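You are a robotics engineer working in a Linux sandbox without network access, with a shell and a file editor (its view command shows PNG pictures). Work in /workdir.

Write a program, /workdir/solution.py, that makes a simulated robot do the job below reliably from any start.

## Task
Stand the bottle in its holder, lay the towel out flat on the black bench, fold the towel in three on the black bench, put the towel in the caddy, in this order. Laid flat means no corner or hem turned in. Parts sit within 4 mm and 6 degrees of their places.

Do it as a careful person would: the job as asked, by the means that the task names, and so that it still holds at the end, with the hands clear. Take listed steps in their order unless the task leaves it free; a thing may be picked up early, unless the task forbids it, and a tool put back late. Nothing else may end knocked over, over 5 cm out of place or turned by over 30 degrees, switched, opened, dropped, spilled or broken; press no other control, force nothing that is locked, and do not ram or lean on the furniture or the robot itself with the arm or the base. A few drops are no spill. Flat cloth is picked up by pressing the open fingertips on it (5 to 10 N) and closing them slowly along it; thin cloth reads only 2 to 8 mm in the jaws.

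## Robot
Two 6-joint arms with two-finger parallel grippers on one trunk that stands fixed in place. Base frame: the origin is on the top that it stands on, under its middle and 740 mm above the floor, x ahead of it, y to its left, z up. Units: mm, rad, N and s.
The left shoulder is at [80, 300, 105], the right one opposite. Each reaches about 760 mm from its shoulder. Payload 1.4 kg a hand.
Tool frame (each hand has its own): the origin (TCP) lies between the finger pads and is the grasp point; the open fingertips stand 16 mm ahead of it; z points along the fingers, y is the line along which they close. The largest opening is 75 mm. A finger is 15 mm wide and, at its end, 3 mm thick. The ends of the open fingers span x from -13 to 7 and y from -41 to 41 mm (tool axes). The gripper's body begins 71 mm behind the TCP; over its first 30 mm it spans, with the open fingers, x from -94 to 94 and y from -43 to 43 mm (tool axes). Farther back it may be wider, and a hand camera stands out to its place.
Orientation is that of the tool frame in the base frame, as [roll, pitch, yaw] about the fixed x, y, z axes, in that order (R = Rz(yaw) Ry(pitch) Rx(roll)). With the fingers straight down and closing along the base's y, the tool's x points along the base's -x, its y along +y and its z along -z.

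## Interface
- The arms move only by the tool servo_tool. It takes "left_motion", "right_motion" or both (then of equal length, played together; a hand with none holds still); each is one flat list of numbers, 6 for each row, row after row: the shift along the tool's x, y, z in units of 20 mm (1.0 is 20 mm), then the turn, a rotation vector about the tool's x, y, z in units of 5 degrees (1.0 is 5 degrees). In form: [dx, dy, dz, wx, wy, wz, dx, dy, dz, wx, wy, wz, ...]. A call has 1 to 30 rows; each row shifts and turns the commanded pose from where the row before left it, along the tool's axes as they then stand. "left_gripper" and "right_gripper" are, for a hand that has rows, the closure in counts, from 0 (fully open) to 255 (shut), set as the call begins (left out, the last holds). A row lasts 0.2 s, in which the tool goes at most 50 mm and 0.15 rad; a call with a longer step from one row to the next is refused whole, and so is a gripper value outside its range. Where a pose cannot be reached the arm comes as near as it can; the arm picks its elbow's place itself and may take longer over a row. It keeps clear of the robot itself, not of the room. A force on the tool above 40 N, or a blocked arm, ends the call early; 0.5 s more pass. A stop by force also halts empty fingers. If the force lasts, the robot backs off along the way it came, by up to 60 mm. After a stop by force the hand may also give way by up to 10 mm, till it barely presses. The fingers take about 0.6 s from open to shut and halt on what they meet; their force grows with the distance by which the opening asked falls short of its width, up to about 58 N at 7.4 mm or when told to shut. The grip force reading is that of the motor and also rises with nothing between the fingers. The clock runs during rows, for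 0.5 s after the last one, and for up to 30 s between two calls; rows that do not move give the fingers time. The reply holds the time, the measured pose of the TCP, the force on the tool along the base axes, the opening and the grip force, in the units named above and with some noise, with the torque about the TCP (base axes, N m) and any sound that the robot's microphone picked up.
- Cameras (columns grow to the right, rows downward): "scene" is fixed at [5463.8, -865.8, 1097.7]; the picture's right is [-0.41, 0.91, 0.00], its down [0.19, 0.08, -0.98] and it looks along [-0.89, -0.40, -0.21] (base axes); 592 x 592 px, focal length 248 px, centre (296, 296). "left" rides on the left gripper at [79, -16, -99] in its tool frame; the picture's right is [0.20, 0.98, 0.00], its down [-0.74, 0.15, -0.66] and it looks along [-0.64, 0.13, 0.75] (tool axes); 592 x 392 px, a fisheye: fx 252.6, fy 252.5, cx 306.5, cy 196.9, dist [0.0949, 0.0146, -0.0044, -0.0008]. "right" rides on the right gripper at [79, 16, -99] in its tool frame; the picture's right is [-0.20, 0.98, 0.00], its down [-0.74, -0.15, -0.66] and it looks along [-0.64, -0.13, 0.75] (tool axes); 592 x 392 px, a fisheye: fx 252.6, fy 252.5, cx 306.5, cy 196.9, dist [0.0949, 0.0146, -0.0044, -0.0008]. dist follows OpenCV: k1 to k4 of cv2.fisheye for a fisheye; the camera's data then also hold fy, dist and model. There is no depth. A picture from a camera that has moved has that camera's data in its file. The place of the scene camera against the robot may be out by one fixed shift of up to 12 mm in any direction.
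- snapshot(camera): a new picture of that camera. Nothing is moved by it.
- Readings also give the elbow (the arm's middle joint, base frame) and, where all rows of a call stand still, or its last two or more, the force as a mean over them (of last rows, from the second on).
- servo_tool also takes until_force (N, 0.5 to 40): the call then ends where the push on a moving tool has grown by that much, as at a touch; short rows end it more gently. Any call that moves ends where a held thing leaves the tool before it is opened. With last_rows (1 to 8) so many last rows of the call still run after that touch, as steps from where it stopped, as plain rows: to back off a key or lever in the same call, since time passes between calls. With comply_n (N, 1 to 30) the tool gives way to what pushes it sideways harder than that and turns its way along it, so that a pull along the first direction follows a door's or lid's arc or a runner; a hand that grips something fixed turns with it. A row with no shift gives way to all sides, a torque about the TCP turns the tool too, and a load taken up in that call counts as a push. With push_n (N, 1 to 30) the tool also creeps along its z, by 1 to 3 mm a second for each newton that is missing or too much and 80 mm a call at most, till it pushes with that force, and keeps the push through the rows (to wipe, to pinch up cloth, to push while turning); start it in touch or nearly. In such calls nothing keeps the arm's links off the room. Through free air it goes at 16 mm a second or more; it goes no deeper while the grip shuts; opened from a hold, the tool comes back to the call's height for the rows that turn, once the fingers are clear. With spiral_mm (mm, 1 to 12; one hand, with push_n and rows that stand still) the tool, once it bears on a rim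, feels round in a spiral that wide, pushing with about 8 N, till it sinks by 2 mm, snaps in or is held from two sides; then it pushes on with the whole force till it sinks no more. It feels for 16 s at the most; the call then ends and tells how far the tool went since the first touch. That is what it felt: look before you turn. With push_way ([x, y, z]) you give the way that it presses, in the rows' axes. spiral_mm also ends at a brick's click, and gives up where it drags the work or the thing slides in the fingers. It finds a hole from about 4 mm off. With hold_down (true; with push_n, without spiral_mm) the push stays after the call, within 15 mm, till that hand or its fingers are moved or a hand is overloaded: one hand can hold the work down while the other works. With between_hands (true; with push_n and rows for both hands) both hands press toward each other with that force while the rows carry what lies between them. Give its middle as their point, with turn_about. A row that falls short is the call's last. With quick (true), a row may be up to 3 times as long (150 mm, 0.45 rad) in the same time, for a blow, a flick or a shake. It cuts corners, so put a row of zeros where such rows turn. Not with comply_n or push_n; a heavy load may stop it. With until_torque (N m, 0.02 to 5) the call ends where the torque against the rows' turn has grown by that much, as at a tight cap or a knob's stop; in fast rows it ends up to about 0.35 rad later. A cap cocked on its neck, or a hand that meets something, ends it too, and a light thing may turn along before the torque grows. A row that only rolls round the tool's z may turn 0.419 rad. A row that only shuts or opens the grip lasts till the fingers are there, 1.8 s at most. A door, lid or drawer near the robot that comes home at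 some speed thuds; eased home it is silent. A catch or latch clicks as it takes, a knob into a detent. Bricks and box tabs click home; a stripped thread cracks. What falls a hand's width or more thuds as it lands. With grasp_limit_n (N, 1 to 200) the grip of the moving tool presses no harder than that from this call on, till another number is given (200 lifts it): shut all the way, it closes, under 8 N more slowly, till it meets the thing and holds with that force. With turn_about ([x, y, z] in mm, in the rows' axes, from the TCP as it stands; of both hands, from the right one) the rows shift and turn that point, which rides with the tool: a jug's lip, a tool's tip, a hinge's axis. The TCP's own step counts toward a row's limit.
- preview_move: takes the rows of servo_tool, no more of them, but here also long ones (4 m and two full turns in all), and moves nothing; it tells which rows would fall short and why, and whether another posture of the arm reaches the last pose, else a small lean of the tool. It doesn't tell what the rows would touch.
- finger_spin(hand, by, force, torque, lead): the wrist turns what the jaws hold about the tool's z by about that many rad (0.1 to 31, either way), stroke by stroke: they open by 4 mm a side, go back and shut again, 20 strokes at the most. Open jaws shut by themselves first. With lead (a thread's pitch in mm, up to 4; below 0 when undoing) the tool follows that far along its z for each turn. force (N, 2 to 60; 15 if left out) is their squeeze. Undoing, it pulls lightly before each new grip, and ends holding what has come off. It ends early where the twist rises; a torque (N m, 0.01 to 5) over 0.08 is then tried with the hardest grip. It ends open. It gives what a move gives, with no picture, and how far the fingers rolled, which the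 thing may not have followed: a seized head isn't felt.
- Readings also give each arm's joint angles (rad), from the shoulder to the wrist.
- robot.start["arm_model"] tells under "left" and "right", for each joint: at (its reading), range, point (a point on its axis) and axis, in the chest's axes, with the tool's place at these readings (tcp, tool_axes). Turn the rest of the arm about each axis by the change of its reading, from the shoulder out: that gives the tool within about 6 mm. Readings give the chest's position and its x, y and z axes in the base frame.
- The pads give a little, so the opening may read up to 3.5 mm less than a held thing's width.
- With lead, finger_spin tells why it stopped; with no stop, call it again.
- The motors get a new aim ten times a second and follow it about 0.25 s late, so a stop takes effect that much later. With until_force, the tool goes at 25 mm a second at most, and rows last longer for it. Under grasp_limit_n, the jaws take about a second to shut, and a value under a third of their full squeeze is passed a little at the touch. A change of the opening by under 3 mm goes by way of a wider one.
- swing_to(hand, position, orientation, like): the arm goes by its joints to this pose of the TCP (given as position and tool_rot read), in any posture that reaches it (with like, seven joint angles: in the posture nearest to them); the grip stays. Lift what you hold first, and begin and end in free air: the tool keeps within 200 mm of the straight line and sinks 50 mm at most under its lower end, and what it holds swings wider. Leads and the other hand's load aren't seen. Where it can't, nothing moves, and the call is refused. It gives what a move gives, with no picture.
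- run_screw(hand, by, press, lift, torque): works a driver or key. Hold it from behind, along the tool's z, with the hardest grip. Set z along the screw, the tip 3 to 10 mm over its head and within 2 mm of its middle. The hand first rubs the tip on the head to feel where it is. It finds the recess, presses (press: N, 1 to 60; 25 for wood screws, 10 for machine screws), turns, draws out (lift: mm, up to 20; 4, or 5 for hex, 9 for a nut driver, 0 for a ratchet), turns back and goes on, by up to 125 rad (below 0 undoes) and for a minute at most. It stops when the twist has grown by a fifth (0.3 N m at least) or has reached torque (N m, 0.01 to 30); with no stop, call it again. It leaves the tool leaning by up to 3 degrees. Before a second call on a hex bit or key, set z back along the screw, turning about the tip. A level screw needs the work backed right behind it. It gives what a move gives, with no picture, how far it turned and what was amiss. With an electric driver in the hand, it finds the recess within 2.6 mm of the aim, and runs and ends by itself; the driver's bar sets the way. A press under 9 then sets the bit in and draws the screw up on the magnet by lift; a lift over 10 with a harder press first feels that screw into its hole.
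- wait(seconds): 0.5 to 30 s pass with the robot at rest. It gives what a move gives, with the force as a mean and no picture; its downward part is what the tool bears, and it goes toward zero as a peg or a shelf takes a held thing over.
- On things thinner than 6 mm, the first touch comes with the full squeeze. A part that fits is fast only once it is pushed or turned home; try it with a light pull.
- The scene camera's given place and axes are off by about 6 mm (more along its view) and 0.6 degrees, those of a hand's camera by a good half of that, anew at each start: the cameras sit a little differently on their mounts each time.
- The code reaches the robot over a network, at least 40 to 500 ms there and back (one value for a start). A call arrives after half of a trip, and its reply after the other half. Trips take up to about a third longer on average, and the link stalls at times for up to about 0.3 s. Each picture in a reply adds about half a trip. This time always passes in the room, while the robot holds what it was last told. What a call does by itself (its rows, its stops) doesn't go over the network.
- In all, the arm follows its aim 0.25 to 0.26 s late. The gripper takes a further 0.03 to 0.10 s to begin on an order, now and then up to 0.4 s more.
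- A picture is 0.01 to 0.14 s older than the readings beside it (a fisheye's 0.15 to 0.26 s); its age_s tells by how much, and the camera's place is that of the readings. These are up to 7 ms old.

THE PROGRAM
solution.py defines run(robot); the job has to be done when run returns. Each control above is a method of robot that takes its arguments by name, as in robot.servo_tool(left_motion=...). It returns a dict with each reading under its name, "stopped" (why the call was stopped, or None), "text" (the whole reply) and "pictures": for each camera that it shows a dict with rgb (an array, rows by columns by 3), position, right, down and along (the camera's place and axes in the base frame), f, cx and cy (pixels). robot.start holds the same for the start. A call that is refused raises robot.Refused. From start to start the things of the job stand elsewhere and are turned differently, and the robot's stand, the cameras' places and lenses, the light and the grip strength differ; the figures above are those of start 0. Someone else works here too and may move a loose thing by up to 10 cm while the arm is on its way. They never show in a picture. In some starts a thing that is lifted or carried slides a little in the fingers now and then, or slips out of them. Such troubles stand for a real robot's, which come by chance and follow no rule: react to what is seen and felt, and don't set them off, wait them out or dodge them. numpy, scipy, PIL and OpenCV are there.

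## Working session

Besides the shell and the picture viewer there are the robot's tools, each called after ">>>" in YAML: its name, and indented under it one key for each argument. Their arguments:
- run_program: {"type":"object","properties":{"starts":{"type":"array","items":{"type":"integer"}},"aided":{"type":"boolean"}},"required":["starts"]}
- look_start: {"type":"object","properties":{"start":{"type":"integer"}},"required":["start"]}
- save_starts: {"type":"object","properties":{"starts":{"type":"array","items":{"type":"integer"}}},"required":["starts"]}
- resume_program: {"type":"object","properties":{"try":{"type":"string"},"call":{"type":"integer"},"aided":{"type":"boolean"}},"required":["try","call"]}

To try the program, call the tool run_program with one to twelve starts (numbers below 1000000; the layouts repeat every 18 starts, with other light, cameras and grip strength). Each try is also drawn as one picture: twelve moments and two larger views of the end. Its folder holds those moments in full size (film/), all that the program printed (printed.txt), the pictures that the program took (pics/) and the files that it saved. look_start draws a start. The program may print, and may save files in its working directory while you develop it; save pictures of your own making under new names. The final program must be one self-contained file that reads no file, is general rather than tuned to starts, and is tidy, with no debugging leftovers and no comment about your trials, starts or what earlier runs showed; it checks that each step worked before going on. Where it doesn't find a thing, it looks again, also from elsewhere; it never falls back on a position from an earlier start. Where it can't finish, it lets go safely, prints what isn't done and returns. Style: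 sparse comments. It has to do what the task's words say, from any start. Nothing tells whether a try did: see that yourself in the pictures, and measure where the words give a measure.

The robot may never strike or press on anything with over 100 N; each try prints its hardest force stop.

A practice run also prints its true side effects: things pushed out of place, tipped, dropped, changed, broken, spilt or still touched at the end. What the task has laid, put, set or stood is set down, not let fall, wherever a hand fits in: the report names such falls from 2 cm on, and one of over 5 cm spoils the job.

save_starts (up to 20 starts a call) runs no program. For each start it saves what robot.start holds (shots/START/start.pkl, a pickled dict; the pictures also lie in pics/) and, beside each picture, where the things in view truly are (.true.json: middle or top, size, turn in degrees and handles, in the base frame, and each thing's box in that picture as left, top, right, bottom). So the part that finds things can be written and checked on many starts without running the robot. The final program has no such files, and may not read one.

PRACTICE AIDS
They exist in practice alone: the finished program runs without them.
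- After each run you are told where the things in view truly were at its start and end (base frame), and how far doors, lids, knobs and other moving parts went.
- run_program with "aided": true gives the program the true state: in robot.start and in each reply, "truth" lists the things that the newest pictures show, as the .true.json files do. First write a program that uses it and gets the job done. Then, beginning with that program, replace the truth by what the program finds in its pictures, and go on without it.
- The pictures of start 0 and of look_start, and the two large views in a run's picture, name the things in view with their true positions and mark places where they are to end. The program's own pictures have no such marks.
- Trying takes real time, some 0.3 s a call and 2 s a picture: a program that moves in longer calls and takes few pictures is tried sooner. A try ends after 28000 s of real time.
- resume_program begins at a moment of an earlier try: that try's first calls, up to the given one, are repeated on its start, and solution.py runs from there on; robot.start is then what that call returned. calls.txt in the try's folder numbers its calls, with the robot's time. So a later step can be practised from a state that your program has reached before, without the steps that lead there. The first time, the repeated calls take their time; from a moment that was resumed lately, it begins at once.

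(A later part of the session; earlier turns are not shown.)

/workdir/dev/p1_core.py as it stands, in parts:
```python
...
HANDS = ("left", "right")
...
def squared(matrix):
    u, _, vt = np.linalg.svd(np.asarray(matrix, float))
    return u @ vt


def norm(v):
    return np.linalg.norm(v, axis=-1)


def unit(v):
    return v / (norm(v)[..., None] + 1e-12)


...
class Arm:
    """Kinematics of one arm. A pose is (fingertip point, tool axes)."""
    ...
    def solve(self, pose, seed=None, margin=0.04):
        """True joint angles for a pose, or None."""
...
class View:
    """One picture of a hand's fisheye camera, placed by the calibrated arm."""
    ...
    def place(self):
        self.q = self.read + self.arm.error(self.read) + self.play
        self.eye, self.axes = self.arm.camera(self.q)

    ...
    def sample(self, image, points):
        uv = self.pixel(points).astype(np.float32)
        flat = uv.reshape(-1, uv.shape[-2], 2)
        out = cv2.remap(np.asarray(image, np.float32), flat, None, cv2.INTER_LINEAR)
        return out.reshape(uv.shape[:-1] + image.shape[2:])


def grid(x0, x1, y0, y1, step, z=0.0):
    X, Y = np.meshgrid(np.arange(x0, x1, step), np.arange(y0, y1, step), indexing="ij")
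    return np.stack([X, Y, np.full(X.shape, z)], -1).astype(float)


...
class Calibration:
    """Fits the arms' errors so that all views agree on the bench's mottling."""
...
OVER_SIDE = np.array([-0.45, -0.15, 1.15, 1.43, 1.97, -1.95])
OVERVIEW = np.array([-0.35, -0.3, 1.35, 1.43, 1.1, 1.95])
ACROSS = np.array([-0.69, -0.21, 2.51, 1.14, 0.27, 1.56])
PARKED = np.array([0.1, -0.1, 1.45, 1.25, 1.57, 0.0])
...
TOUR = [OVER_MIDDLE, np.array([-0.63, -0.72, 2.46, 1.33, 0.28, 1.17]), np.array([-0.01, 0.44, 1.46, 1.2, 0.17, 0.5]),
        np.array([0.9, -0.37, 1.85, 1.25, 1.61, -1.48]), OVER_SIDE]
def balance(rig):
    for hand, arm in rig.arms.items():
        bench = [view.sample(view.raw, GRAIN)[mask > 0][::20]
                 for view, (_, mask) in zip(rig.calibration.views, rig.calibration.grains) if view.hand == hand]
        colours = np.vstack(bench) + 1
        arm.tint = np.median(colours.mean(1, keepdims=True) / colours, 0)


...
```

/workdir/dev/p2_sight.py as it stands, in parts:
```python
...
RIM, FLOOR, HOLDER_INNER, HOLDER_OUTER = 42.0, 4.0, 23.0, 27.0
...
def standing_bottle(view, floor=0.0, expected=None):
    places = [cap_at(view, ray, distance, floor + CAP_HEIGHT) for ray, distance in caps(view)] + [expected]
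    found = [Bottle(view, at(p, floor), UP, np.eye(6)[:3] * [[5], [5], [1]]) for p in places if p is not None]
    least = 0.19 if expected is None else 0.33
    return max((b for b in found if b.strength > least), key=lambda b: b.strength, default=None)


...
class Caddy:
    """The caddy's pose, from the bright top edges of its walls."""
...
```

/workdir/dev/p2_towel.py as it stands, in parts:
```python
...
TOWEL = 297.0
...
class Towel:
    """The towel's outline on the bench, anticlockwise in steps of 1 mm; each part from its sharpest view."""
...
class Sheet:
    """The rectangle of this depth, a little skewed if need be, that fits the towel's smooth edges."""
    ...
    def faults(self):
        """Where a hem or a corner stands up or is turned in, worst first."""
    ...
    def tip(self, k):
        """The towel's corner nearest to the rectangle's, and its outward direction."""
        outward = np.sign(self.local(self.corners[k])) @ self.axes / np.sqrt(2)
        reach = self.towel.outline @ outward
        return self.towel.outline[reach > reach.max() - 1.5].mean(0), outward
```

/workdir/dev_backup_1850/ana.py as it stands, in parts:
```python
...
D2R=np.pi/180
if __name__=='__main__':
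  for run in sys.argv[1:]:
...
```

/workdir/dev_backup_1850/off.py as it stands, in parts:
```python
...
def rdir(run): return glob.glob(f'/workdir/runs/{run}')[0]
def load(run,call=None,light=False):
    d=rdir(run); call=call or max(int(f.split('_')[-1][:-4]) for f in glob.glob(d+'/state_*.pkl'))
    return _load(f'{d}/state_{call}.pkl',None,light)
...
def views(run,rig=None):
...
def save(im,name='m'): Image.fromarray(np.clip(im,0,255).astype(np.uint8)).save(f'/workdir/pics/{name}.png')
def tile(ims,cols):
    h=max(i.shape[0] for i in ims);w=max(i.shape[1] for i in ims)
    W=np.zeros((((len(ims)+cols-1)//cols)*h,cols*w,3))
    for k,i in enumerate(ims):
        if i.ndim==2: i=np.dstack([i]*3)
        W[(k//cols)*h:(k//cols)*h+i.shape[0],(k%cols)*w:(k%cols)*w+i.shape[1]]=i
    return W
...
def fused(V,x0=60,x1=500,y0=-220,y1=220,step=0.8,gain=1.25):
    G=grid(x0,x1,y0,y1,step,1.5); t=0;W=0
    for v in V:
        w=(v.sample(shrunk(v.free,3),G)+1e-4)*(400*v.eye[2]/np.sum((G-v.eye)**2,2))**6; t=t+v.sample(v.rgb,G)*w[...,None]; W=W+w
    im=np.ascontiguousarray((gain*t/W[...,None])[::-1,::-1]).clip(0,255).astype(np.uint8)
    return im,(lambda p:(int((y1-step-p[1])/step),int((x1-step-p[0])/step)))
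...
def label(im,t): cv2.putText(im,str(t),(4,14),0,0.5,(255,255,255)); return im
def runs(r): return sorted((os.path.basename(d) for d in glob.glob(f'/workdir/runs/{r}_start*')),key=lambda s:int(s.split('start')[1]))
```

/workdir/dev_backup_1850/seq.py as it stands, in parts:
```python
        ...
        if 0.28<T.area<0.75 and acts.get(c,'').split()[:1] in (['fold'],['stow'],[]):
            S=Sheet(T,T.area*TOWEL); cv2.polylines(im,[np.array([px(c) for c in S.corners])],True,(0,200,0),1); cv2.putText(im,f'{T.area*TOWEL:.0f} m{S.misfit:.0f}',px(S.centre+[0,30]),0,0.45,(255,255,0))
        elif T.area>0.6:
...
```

```bash
cd /workdir/dev; cat off.py; ls ../shots | head -30
```

```text
import pickle,sys,glob,os,json
from PIL import Image
exec(open('/workdir/dev/p1_core.py').read())
for _f in sorted(glob.glob('/workdir/dev/p[2-9]_*.py')): exec(open(_f).read())
exec(open('/workdir/dev/devlib.py').read())
def rdir(run): return glob.glob(f'/workdir/runs/{run}')[0]
def load(run,call=None,light=False):
    d=rdir(run); call=call or max(int(f.split('_')[-1][:-4]) for f in glob.glob(d+'/state_*.pkl'))
    return _load(f'{d}/state_{call}.pkl',None,light)
def log(run): return pickle.load(open(rdir(run)+'/log.pkl','rb'))
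def views(run,rig=None):
    rig=rig or load(run); L=log(run); out=[]; now=L[0][2]
    for i,(n,k,r) in enumerate(L):
        if n=='snapshot':
            h=k['camera']
            if h in HANDS and h+'_joint angles' in now:
                v=View(r['pictures'][h],h,rig.arms[h],np.array(now[h+'_joint angles'])[JOINTS],now[h+'_gripper_width']); v.truth=r.get('truth'); v.i=i; v.width=now[h+'_gripper_width']; out.append(v)
        elif 'left_position' in r: now=r
    return out
def save(im,name='m'): Image.fromarray(np.clip(im,0,255).astype(np.uint8)).save(f'/workdir/pics/{name}.png')
def tile(ims,cols):
    h=max(i.shape[0] for i in ims);w=max(i.shape[1] for i in ims)
    W=np.zeros((((len(ims)+cols-1)//cols)*h,cols*w,3))
    for k,i in enumerate(ims):
        if i.ndim==2: i=np.dstack([i]*3)
        W[(k//cols)*h:(k//cols)*h+i.shape[0],(k%cols)*w:(k%cols)*w+i.shape[1]]=i
    return W
def topdown(v,x0=60,x1=480,y0=-230,y1=230,step=0.5,z=1.0,truth=True):
    G=grid(x0,x1,y0,y1,step,z); im=np.ascontiguousarray(v.sample(v.rgb,G)[::-1,::-1]).clip(0,255).astype(np.uint8)
    px=lambda p:(int((y1-step-p[1])/step),int((x1-step-p[0])/step))
    for t in (getattr(v,'truth',None) or []) if truth else []:
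        for c in t.get('own_corners',[]): cv2.circle(im,px(c),3,(0,255,0),1)
    return im
def fused(V,x0=60,x1=500,y0=-220,y1=220,step=0.8,gain=1.25):
    G=grid(x0,x1,y0,y1,step,1.5); t=0;W=0
    for v in V:
        w=(v.sample(shrunk(v.free,3),G)+1e-4)*(400*v.eye[2]/np.sum((G-v.eye)**2,2))**6; t=t+v.sample(v.rgb,G)*w[...,None]; W=W+w
    im=np.ascontiguousarray((gain*t/W[...,None])[::-1,::-1]).clip(0,255).astype(np.uint8)
    return im,(lambda p:(int((y1-step-p[1])/step),int((x1-step-p[0])/step)))
def overviews(run):
    V=views(run); return [(a,b) for a,b in zip(V,V[1:]) if b.i==a.i+1 and a.hand=='left' and b.hand=='right' and abs(a.read-OVERVIEW).max()<0.1 and abs(b.read-OVERVIEW).max()<0.1]
def label(im,t): cv2.putText(im,str(t),(4,14),0,0.5,(255,255,255)); return im
def runs(r): return sorted((os.path.basename(d) for d in glob.glob(f'/workdir/runs/{r}_start*')),key=lambda s:int(s.split('start')[1]))
0
1
10
11
12
13
14
15
16
17
2
3
4
5
6
7
8
9
```

>>> save_starts:
  starts: [100,101,102,103,104,105,106,107,108,109,110,111]

```text
shots/100: start.pkl, pics/000_scene.true.json, pics/000_right.true.json, pics/000_left.true.json
shots/101: start.pkl, pics/000_scene.true.json, pics/000_right.true.json, pics/000_left.true.json
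shots/102: start.pkl, pics/000_scene.true.json, pics/000_right.true.json, pics/000_left.true.json
shots/103: start.pkl, pics/000_scene.true.json, pics/000_right.true.json, pics/000_left.true.json
shots/104: start.pkl, pics/000_scene.true.json, pics/000_right.true.json, pics/000_left.true.json
shots/105: start.pkl, pics/000_scene.true.json, pics/000_right.true.json, pics/000_left.true.json
shots/106: start.pkl, pics/000_scene.true.json, pics/000_right.true.json, pics/000_left.true.json
shots/107: start.pkl, pics/000_scene.true.json, pics/000_right.true.json, pics/000_left.true.json
shots/108: start.pkl, pics/000_scene.true.json, pics/000_right.true.json, pics/000_left.true.json
shots/109: start.pkl, pics/000_scene.true.json, pics/000_right.true.json, pics/000_left.true.json
shots/110: start.pkl, pics/000_scene.true.json, pics/000_right.true.json, pics/000_left.true.json
shots/111: start.pkl, pics/000_scene.true.json, pics/000_right.true.json, pics/000_left.true.json
```

```bash
cd /workdir/dev; cat > fin.py <<'E'
# views of a final-build run, rebuilt from its pics/
from off import *
import re
def fviews(run):
    d=rdir(run); n=run.split('start')[1]
    start=pickle.load(open(f'/workdir/shots/{n}/start.pkl','rb'))
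    arms={h:Arm(start,h) for h in HANDS}; ideal={h:Arm(start,h) for h in HANDS}; V=[]
    cache=f'/workdir/dev/cache_{run}.pkl'; C=pickle.load(open(cache,'rb')) if os.path.exists(cache) else None
    reads=[]
    for k,f in enumerate([f for f in sorted(glob.glob(d+'/pics/*.json'),key=lambda f:(int(os.path.basename(f).split('_')[0]),f)) if not os.path.basename(f).startswith('000') and 'true' not in f]):
        i,h=os.path.basename(f)[:-5].split('_'); p=json.load(open(f)); p['rgb']=np.array(Image.open(f[:-4]+'png').convert('RGB'))
        a=ideal[h]; R=squared(np.array([p[q] for q in ('right','down','along')]).T)@a.mount[1].T; tip=np.array(p['position'])-R@a.mount[0]
        if C: q=C['reads'][k]
        else:
            q=None
            for seed in [None,OVERVIEW,OVER_SIDE]+TOUR:
                q=a.solve((tip,R),seed,-0.2)
                if q is not None: break
            if q is None: q=PARKED
        reads.append(q)
        high=tip[2]>200
        v=View(p,h,arms[h],q,75 if k<12 else 0 if high else 40); v.i=int(i)-1; v.tip=tip; V.append(v)
    if C:
        for h in HANDS: arms[h].errors,arms[h].tint=C[h]
    else:
        class R_: pass
        r=R_(); r.arms=arms; r.calibration=Calibration(V[:12]); balance(r)
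        pickle.dump({'reads':reads,**{h:(arms[h].errors,arms[h].tint) for h in HANDS}},open(cache,'wb'))
    for v in V: v.place()
    return V
def looks(V):
    return [(a,b) for a,b in zip(V,V[1:]) if b.i==a.i+1 and a.hand=='left' and b.hand=='right' and abs(a.read-OVERVIEW).max()<0.1 and abs(b.read-OVERVIEW).max()<0.1]
def look_im(o,step,tag):
    T=Towel(o); im,px=fused(o,60,500,-220,220,step)
    if T.found and T.area>0.75:
        S=Sheet(T); cv2.polylines(im,[np.array([px(c) for c in S.corners])],True,(0,200,0),1); done=[]
        for d,e,w in S.faults():
            if all(norm(e-q)>70 for q in done): done.append(e); cv2.putText(im,f'{d:.0f}',px(e+unit(S.centre-e)*35+[0,8]),0,0.45,(255,255,0))
    elif T.found and T.area>0.28:
        S=Sheet(T,T.area*TOWEL); tag+=f' {T.area*TOWEL:.0f} m{S.misfit:.0f}'
    return label(im,tag)
def bay_im(v,tag,step=0.8):
    b=standing_bottle(v,FLOOR)
    if b is None: return label(np.zeros((200,200,3),np.uint8),tag)
    c=Caddy(v,b.foot[:2]); G=grid(c.bay[0]-190,c.bay[0]+190,c.bay[1]-120,c.bay[1]+140,step,10)
    return label(np.ascontiguousarray(np.swapaxes(v.sample(v.rgb,G),0,1)[::-1]).clip(0,255).astype(np.uint8),tag)
if __name__=='__main__':
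    mode,cols=sys.argv[1],int(sys.argv[2]); ims=[]
    for arg in sys.argv[3:]:
        arg,_,rng=arg.partition(':')
        for run in runs(arg) if 'start' not in arg else [arg]:
            V=fviews(run); n=run.split('start')[1]
            if mode=='bay':
                v=[v for v in V if abs(v.read-OVER_SIDE)[1:].max()<0.1][-1]; ims.append(bay_im(v,f'{n} #{v.i}'))
            elif mode=='raw':
                lo,hi=map(int,rng.split(':')); ims+=[label(v.raw.copy(),f'{n} #{v.i} {v.hand}') for v in V if lo<=v.i<=hi]
            else:
                L=looks(V); ims+=[look_im(o,float(mode),f'{n} #{o[1].i}') for o in eval(f'L[{rng or ":"}]')]
    save(tile(ims,cols))
E
time python3 fin.py bay 3 075
```

```text
real	1m30.641s
user	1m27.032s
sys	0m1.050s
```

View /workdir/pics/m.png

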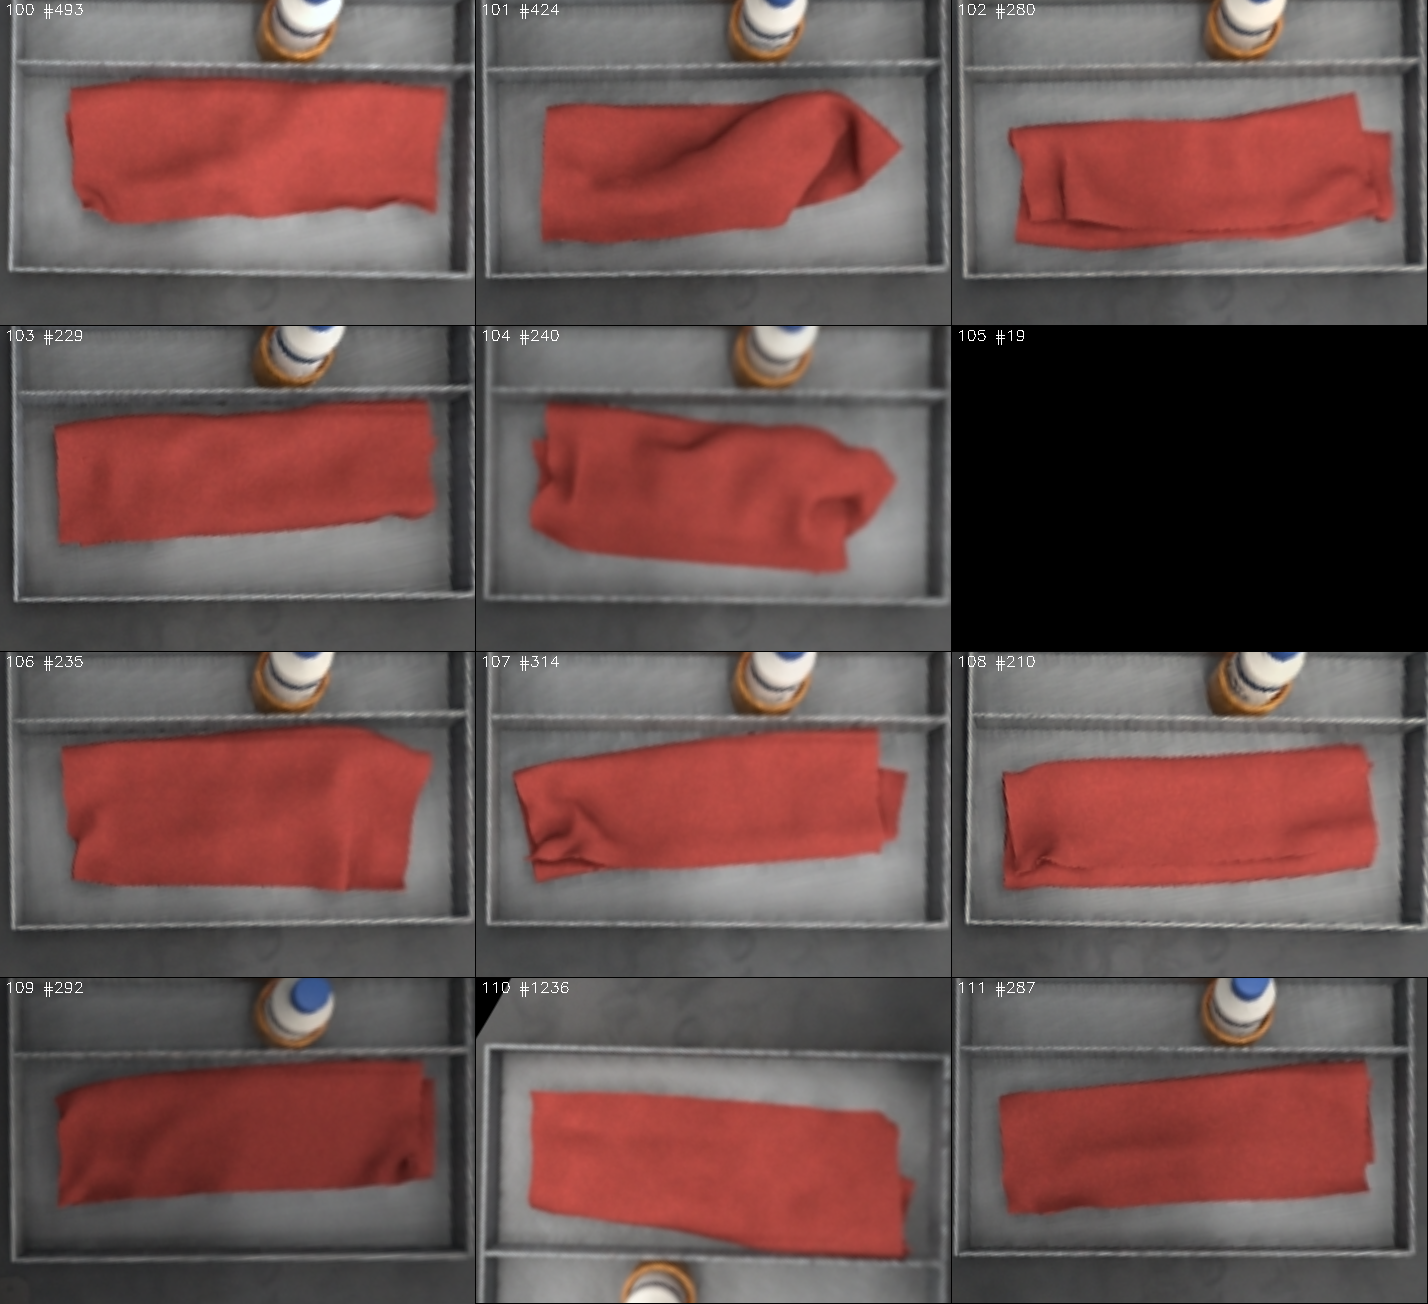

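```bash
cd /workdir/dev; cat > q.py <<'E'
from fin import *
ims=[]
for run in ['075_start101','075_start104']:
    V=fviews(run); L=looks(V)
    ims+=[look_im(o,1.1,f'{run[-3:]} #{o[1].i}') for o in L[-2:]]
    ims+=[label(v.raw.copy()[:,60:540],f'#{v.i} {v.hand}') for v in V[-4:]]
save(tile(ims,3))
E
python3 q.py
```

```text
(no output)
```

View /workdir/pics/m.png

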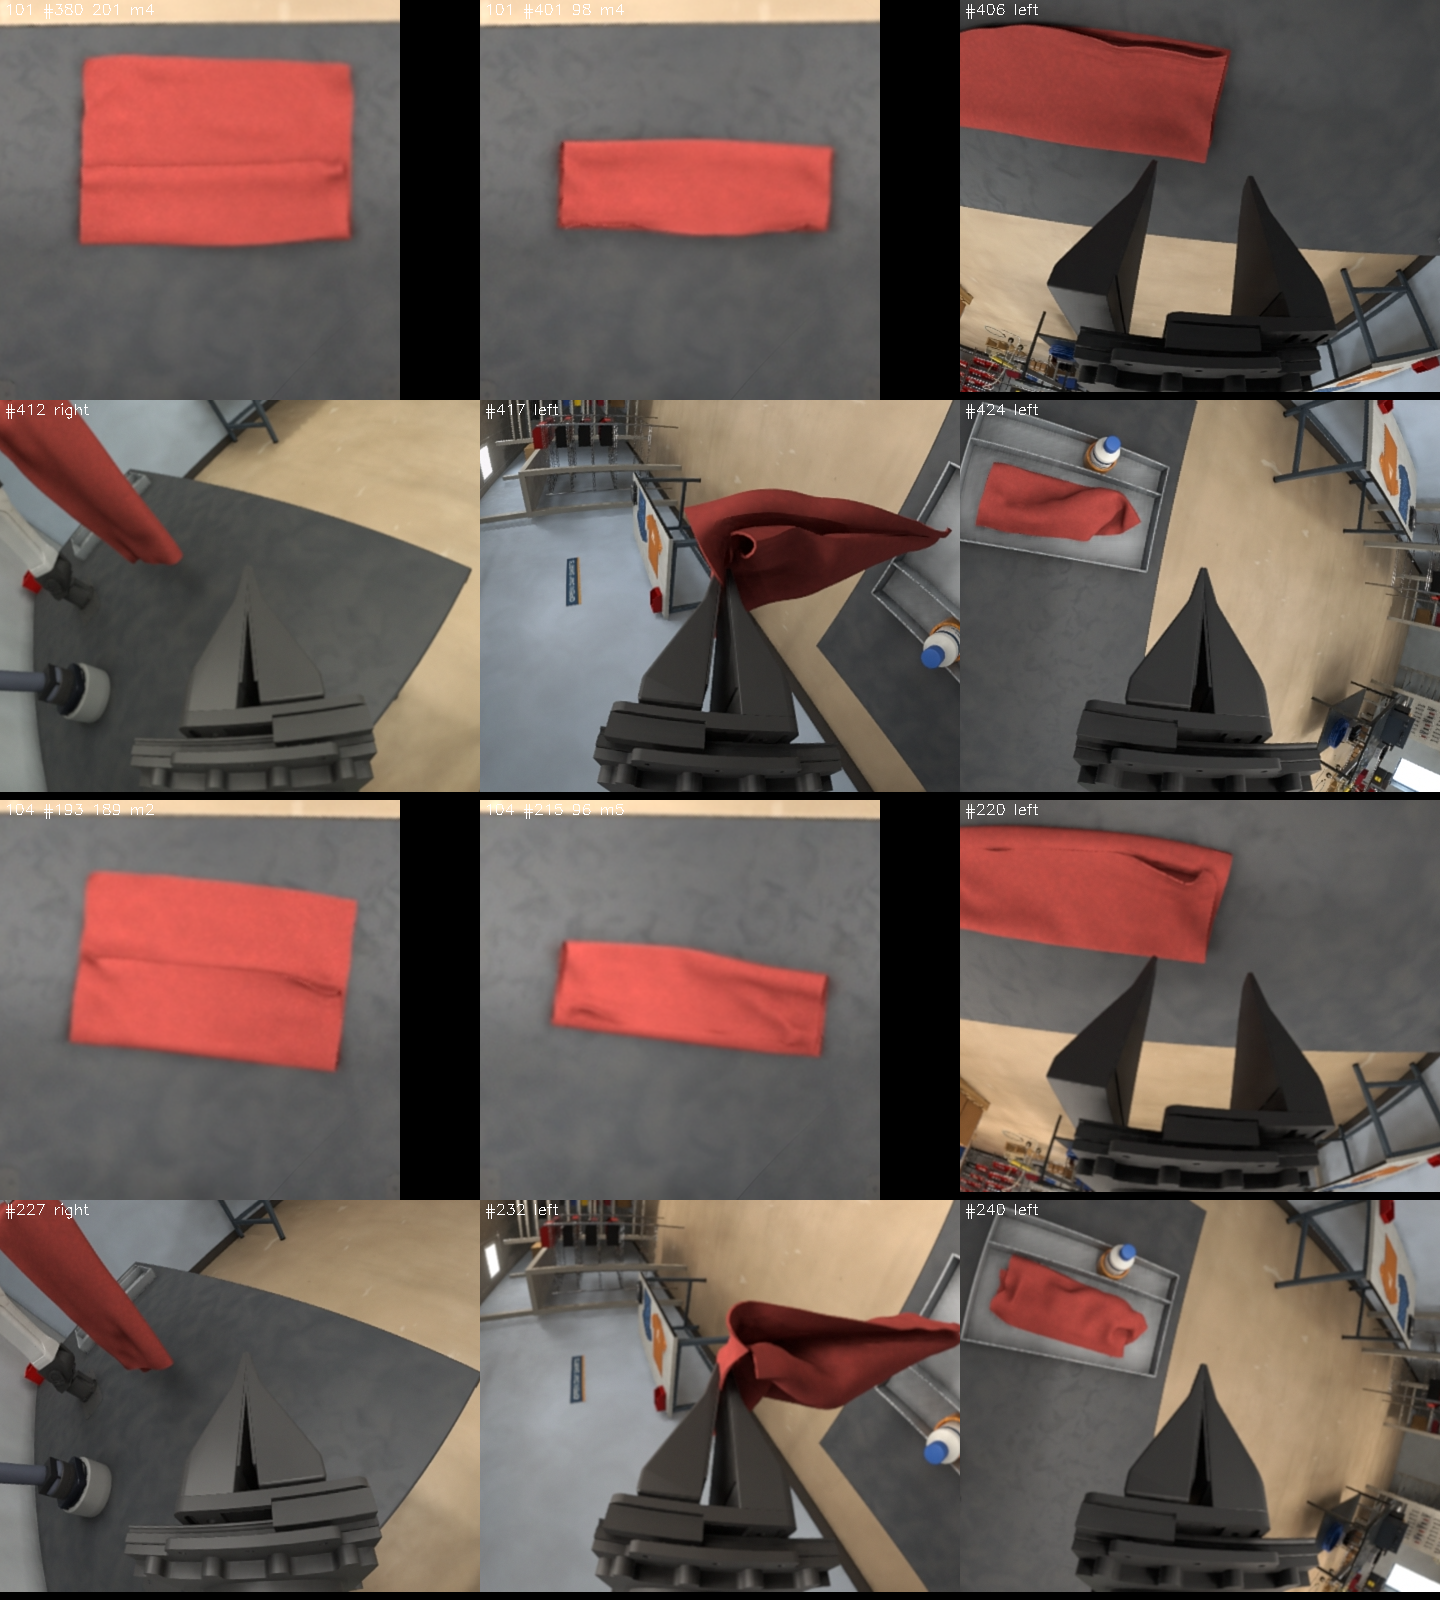

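```bash
cd /workdir/dev; cat > q.py <<'E'
from fin import *
ims=[]
for run in runs('075'):
    V=fviews(run)
    for k,v in enumerate(V):
        if k>12 and abs(v.read-ACROSS).max()<0.15:
            a=v.raw[:200,60:360] if v.hand=='right' else v.raw[:200,260:560][:,::-1]
            n=V[k+1]; b=n.raw[40:260,190:592] if n.hand=='left' else n.raw[40:260,20:422][:,::-1]
            im=np.zeros((220,702,3),np.uint8); im[:200,:300]=a; im[:,300:]=b
            ims.append(label(im,f'{run[-3:]} #{v.i}'))
save(tile(ims,2))
E
python3 q.py
```

```text
(no output)
```

View /workdir/pics/m.png

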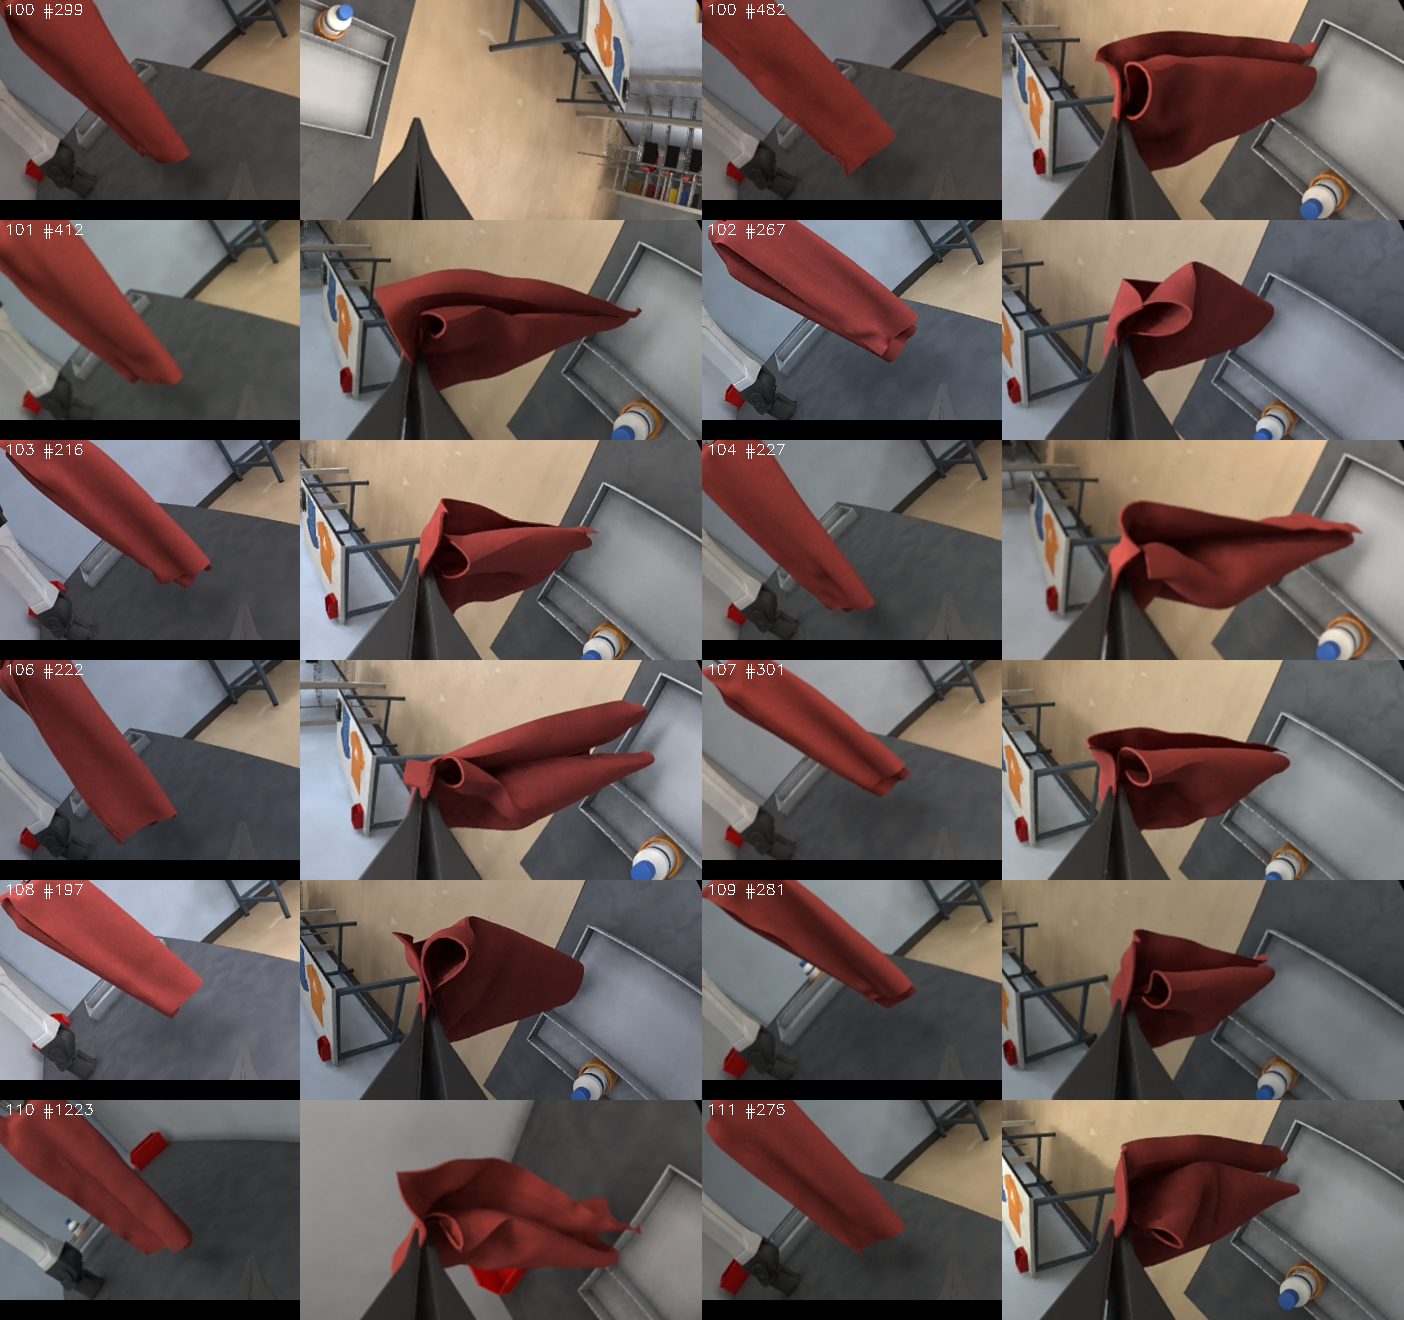

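```bash
cd /workdir/dev; cat > q.py <<'E'
from fin import *
ims=[]
for run in runs('071'):
    V=views(run,load(run,light=True))
    for k,v in enumerate(V):
        if k>12 and abs(v.read-ACROSS).max()<0.15:
            a=v.raw[:200,60:360] if v.hand=='right' else v.raw[:200,260:560][:,::-1]
            n=V[k+1]; b=n.raw[40:260,190:592] if n.hand=='left' else n.raw[40:260,20:422][:,::-1]
            im=np.zeros((220,702,3),np.uint8); im[:200,:300]=a; im[:,300:]=b
            ims.append(label(im,f'{run[9:]} #{v.i} w{n.width}'))
save(tile(ims,2))
E
python3 q.py; grep -h "tail" ../runs/071_*/notes.txt
```

```text
#263 t=598.0 tail -36.0 64.0 68.0 [288.8  17.2 339.6]
#317 t=558.4 tail -64.0 18.0 58.0 [294.5  35.2 345.1]
#156 t=328.3 tail -44.0 44.0 66.0 [295.5  24.4 342.6]
#195 t=427.1 tail -86.0 24.0 62.0 [297.9  10.3 341.6]
#168 t=376.6 tail -20.0 88.0 48.0 [323.6  40.7 342.5]
#247 t=414.2 tail -80.0 22.0 64.0 [304.   19.9 342.2]
#160 t=337.4 tail -60.0 28.0 60.0 [315.7 -36.7 341.1]
#180 t=407.8 tail -26.0 76.0 58.0 [306.3  24.  342.5]
#251 t=484.8 tail -52.0 34.0 28.0 [287.7   9.  336.9]
#203 t=403.1 tail -74.0 12.0 40.0 [326.3  11.9 342. ]
#184 t=362.6 tail -38.0 92.0 30.0 [280.5  23.7 343.3]
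#530 t=1144.8 tail -40.0 48.0 66.0 [295.5  16.5 340.4]
#235 t=479.6 tail 8.0 96.0 72.0 [317.1  28.8 339.8]
```

View /workdir/pics/m.png

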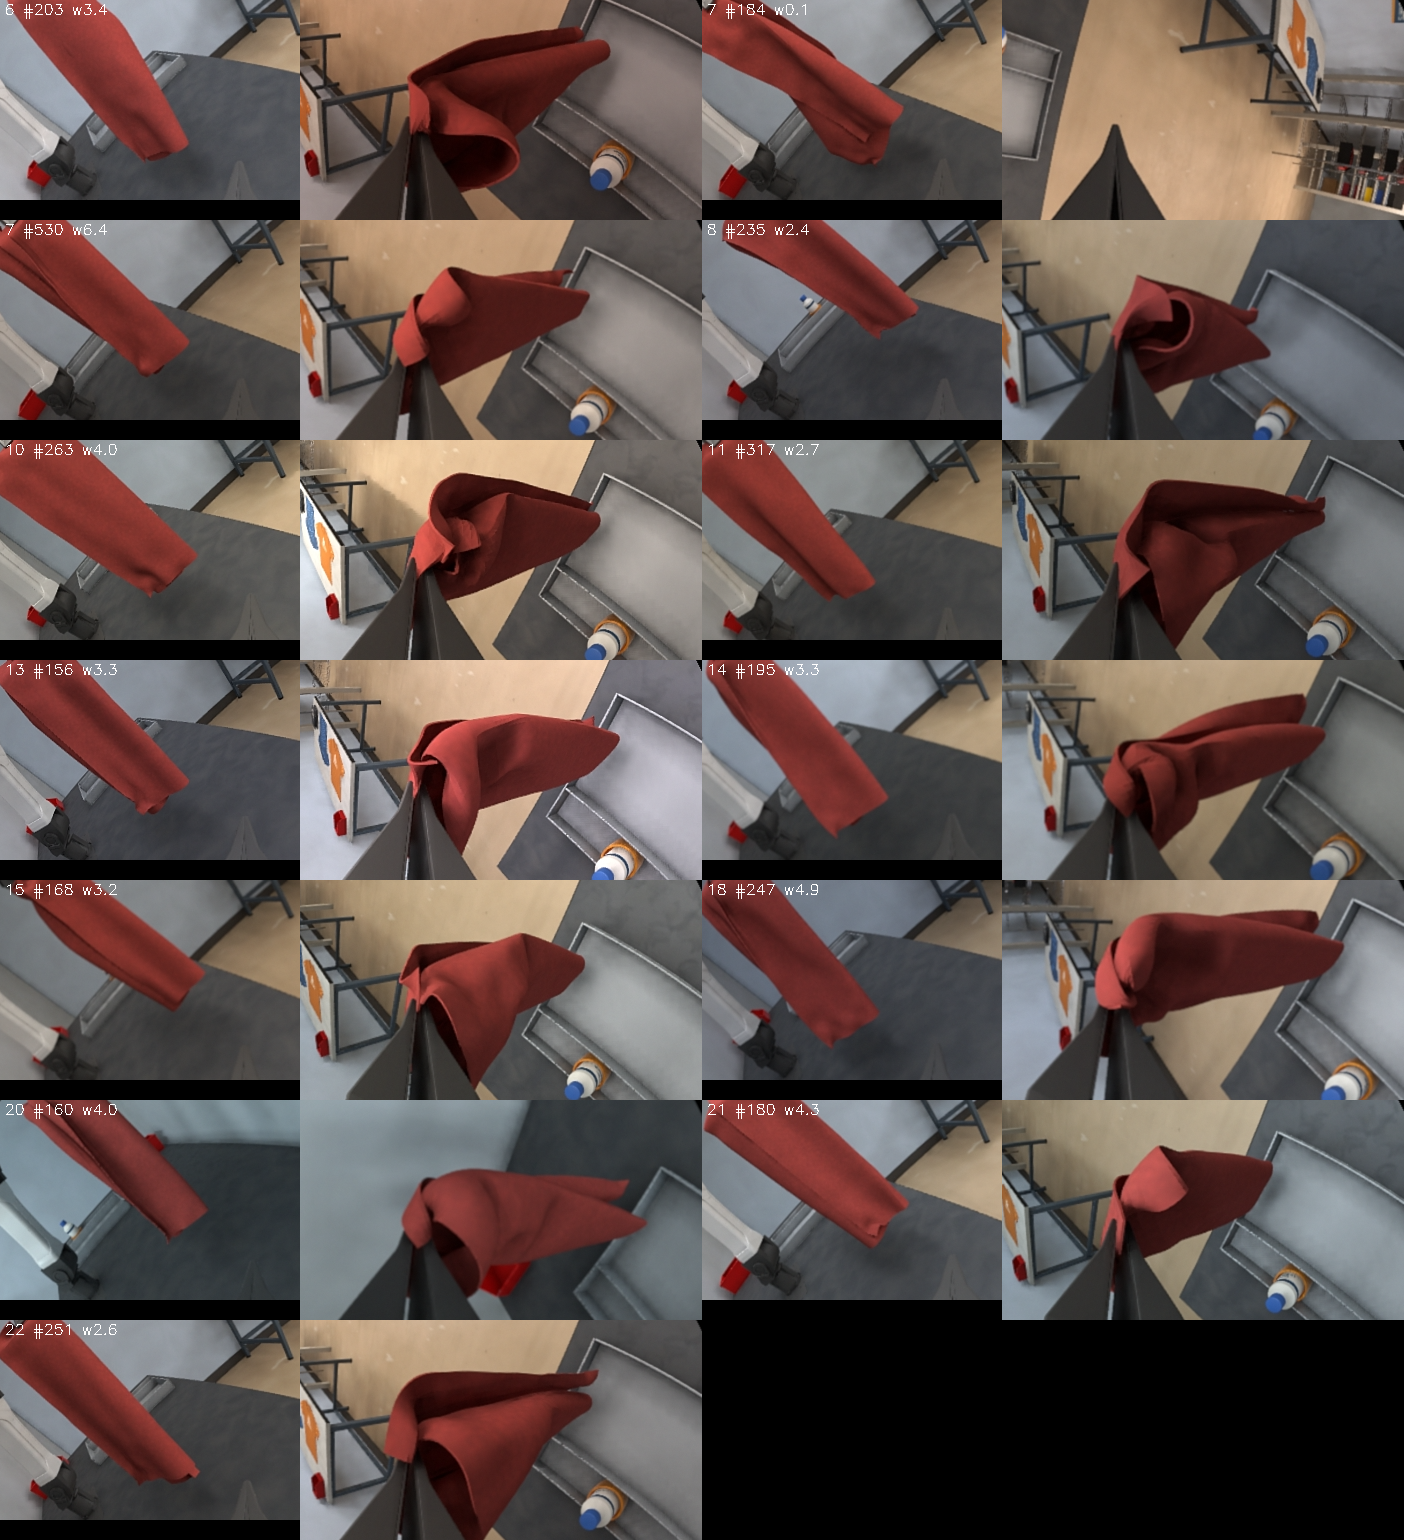

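```bash
cd /workdir/dev; python3 fin.py 1.25 4 075_start105
```

```text
(no output)
```

View /workdir/pics/m.png

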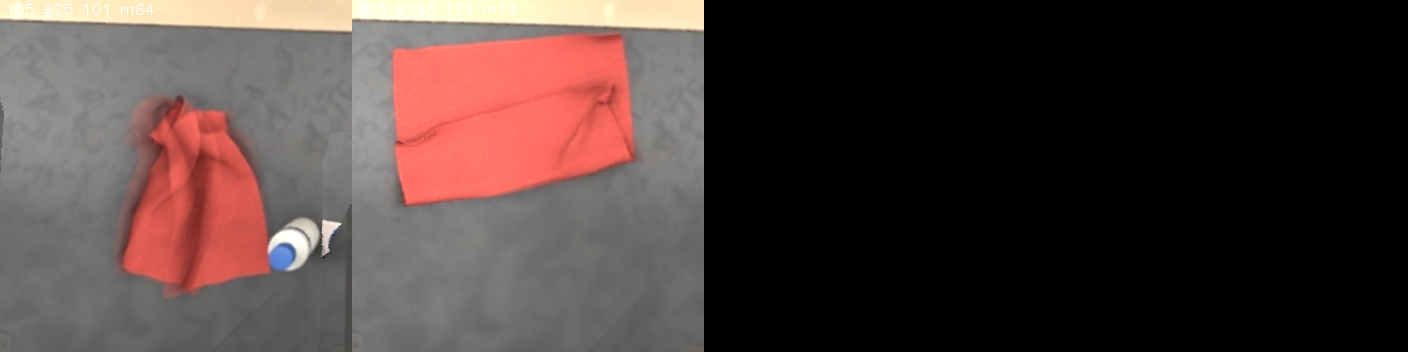

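```bash
cd /workdir/dev; cat > q.py <<'E'
from fin import *
np.set_printoptions(precision=2)
V=fviews('075_start105')
print([ (v.i,v.hand[0],int(v.tip[2])) for v in V[12:]])
for v in V[20:34]: print(v.i,v.hand,v.read,v.tip)
E
python3 q.py
```

```text
[(32, 'l', 149), (35, 'l', 111), (40, 'l', 59), (46, 'l', 128), (53, 'l', 69), (58, 'l', 149), (61, 'l', 379), (62, 'r', 406), (67, 'l', 77), (68, 'r', 84), (85, 'l', 377), (86, 'r', 405), (91, 'l', 75), (92, 'r', 90), (110, 'l', 375), (111, 'r', 406), (123, 'l', 377), (124, 'r', 407), (129, 'l', 73), (130, 'r', 77), (135, 'l', 45), (136, 'r', 51), (139, 'l', 27), (140, 'r', 15), (147, 'l', 376), (148, 'r', 408), (154, 'l', 375), (155, 'r', 407), (164, 'l', 376), (165, 'r', 404), (169, 'l', 74), (170, 'r', 88), (185, 'l', 375), (186, 'r', 404), (195, 'l', 374), (196, 'r', 406), (201, 'l', 72), (202, 'r', 76), (213, 'l', 375), (214, 'r', 408), (220, 'l', 376), (221, 'r', 407), (232, 'l', 374), (233, 'r', 406), (242, 'l', 378), (243, 'r', 406), (247, 'l', 73), (248, 'r', 76), (259, 'l', 374), (260, 'r', 405), (266, 'l', 376), (267, 'r', 405), (278, 'l', 377), (279, 'r', 407), (290, 'l', 377), (291, 'r', 408), (299, 'l', 375), (300, 'r', 408), (311, 'l', 376), (312, 'r', 408), (320, 'l', 375), (321, 'r', 408), (326, 'l', 69), (327, 'r', 75), (338, 'l', 374), (339, 'r', 405)]
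67 left [ 1.05 -0.14  2.09  0.87  1.29 -0.67] [179.03  43.95  77.27]
68 right [ 0.94 -0.36  2.25  0.81  1.3  -0.68] [194.84 -78.76  84.45]
85 left [-0.38 -0.3   1.34  1.4   1.1   1.99] [362.27 292.02 377.88]
86 right [-0.38 -0.33  1.33  1.32  1.08  1.95] [ 361.87 -289.73  405.04]
91 left [ 0.35  0.46  1.38  1.2   1.42 -1.04] [434.85 174.35  75.63]
92 right [ 0.49  0.7   0.94  1.26  1.42 -1.12] [491.52 -84.18  90.64]
110 left [-0.38 -0.3   1.35  1.4   1.1   1.99] [360.21 291.67 375.35]
111 right [-0.38 -0.33  1.32  1.32  1.08  1.95] [ 360.48 -289.11  406.54]
123 left [-0.37 -0.3   1.33  1.41  1.1   2.  ] [361.34 289.94 377.85]
124 right [-0.38 -0.33  1.32  1.32  1.08  1.95] [ 360.43 -289.4   407.29]
129 left [ 0.99 -0.25  2.17  1.06  1.48 -0.47] [177.06 126.18  73.12]
130 right [ 0.96 -0.23  2.15  0.95  1.46 -0.58] [ 203.94 -101.41   77.71]
135 left [ 0.73 -0.04  2.11  0.98  1.35 -0.71] [233.16 129.23  45.06]
136 right [ 0.81 -0.04  2.08  0.88  1.35 -0.73] [244.69 -89.63  51.28]
```

```bash
cd /workdir/dev; sed -i 's/OVERVIEW).max()<0.1 /OVERVIEW).max()<0.2 /; s/OVERVIEW).max()<0.1\]/OVERVIEW).max()<0.2]/' fin.py; python3 fin.py 1.35 5 075_start105
```

```text
(no output)
```

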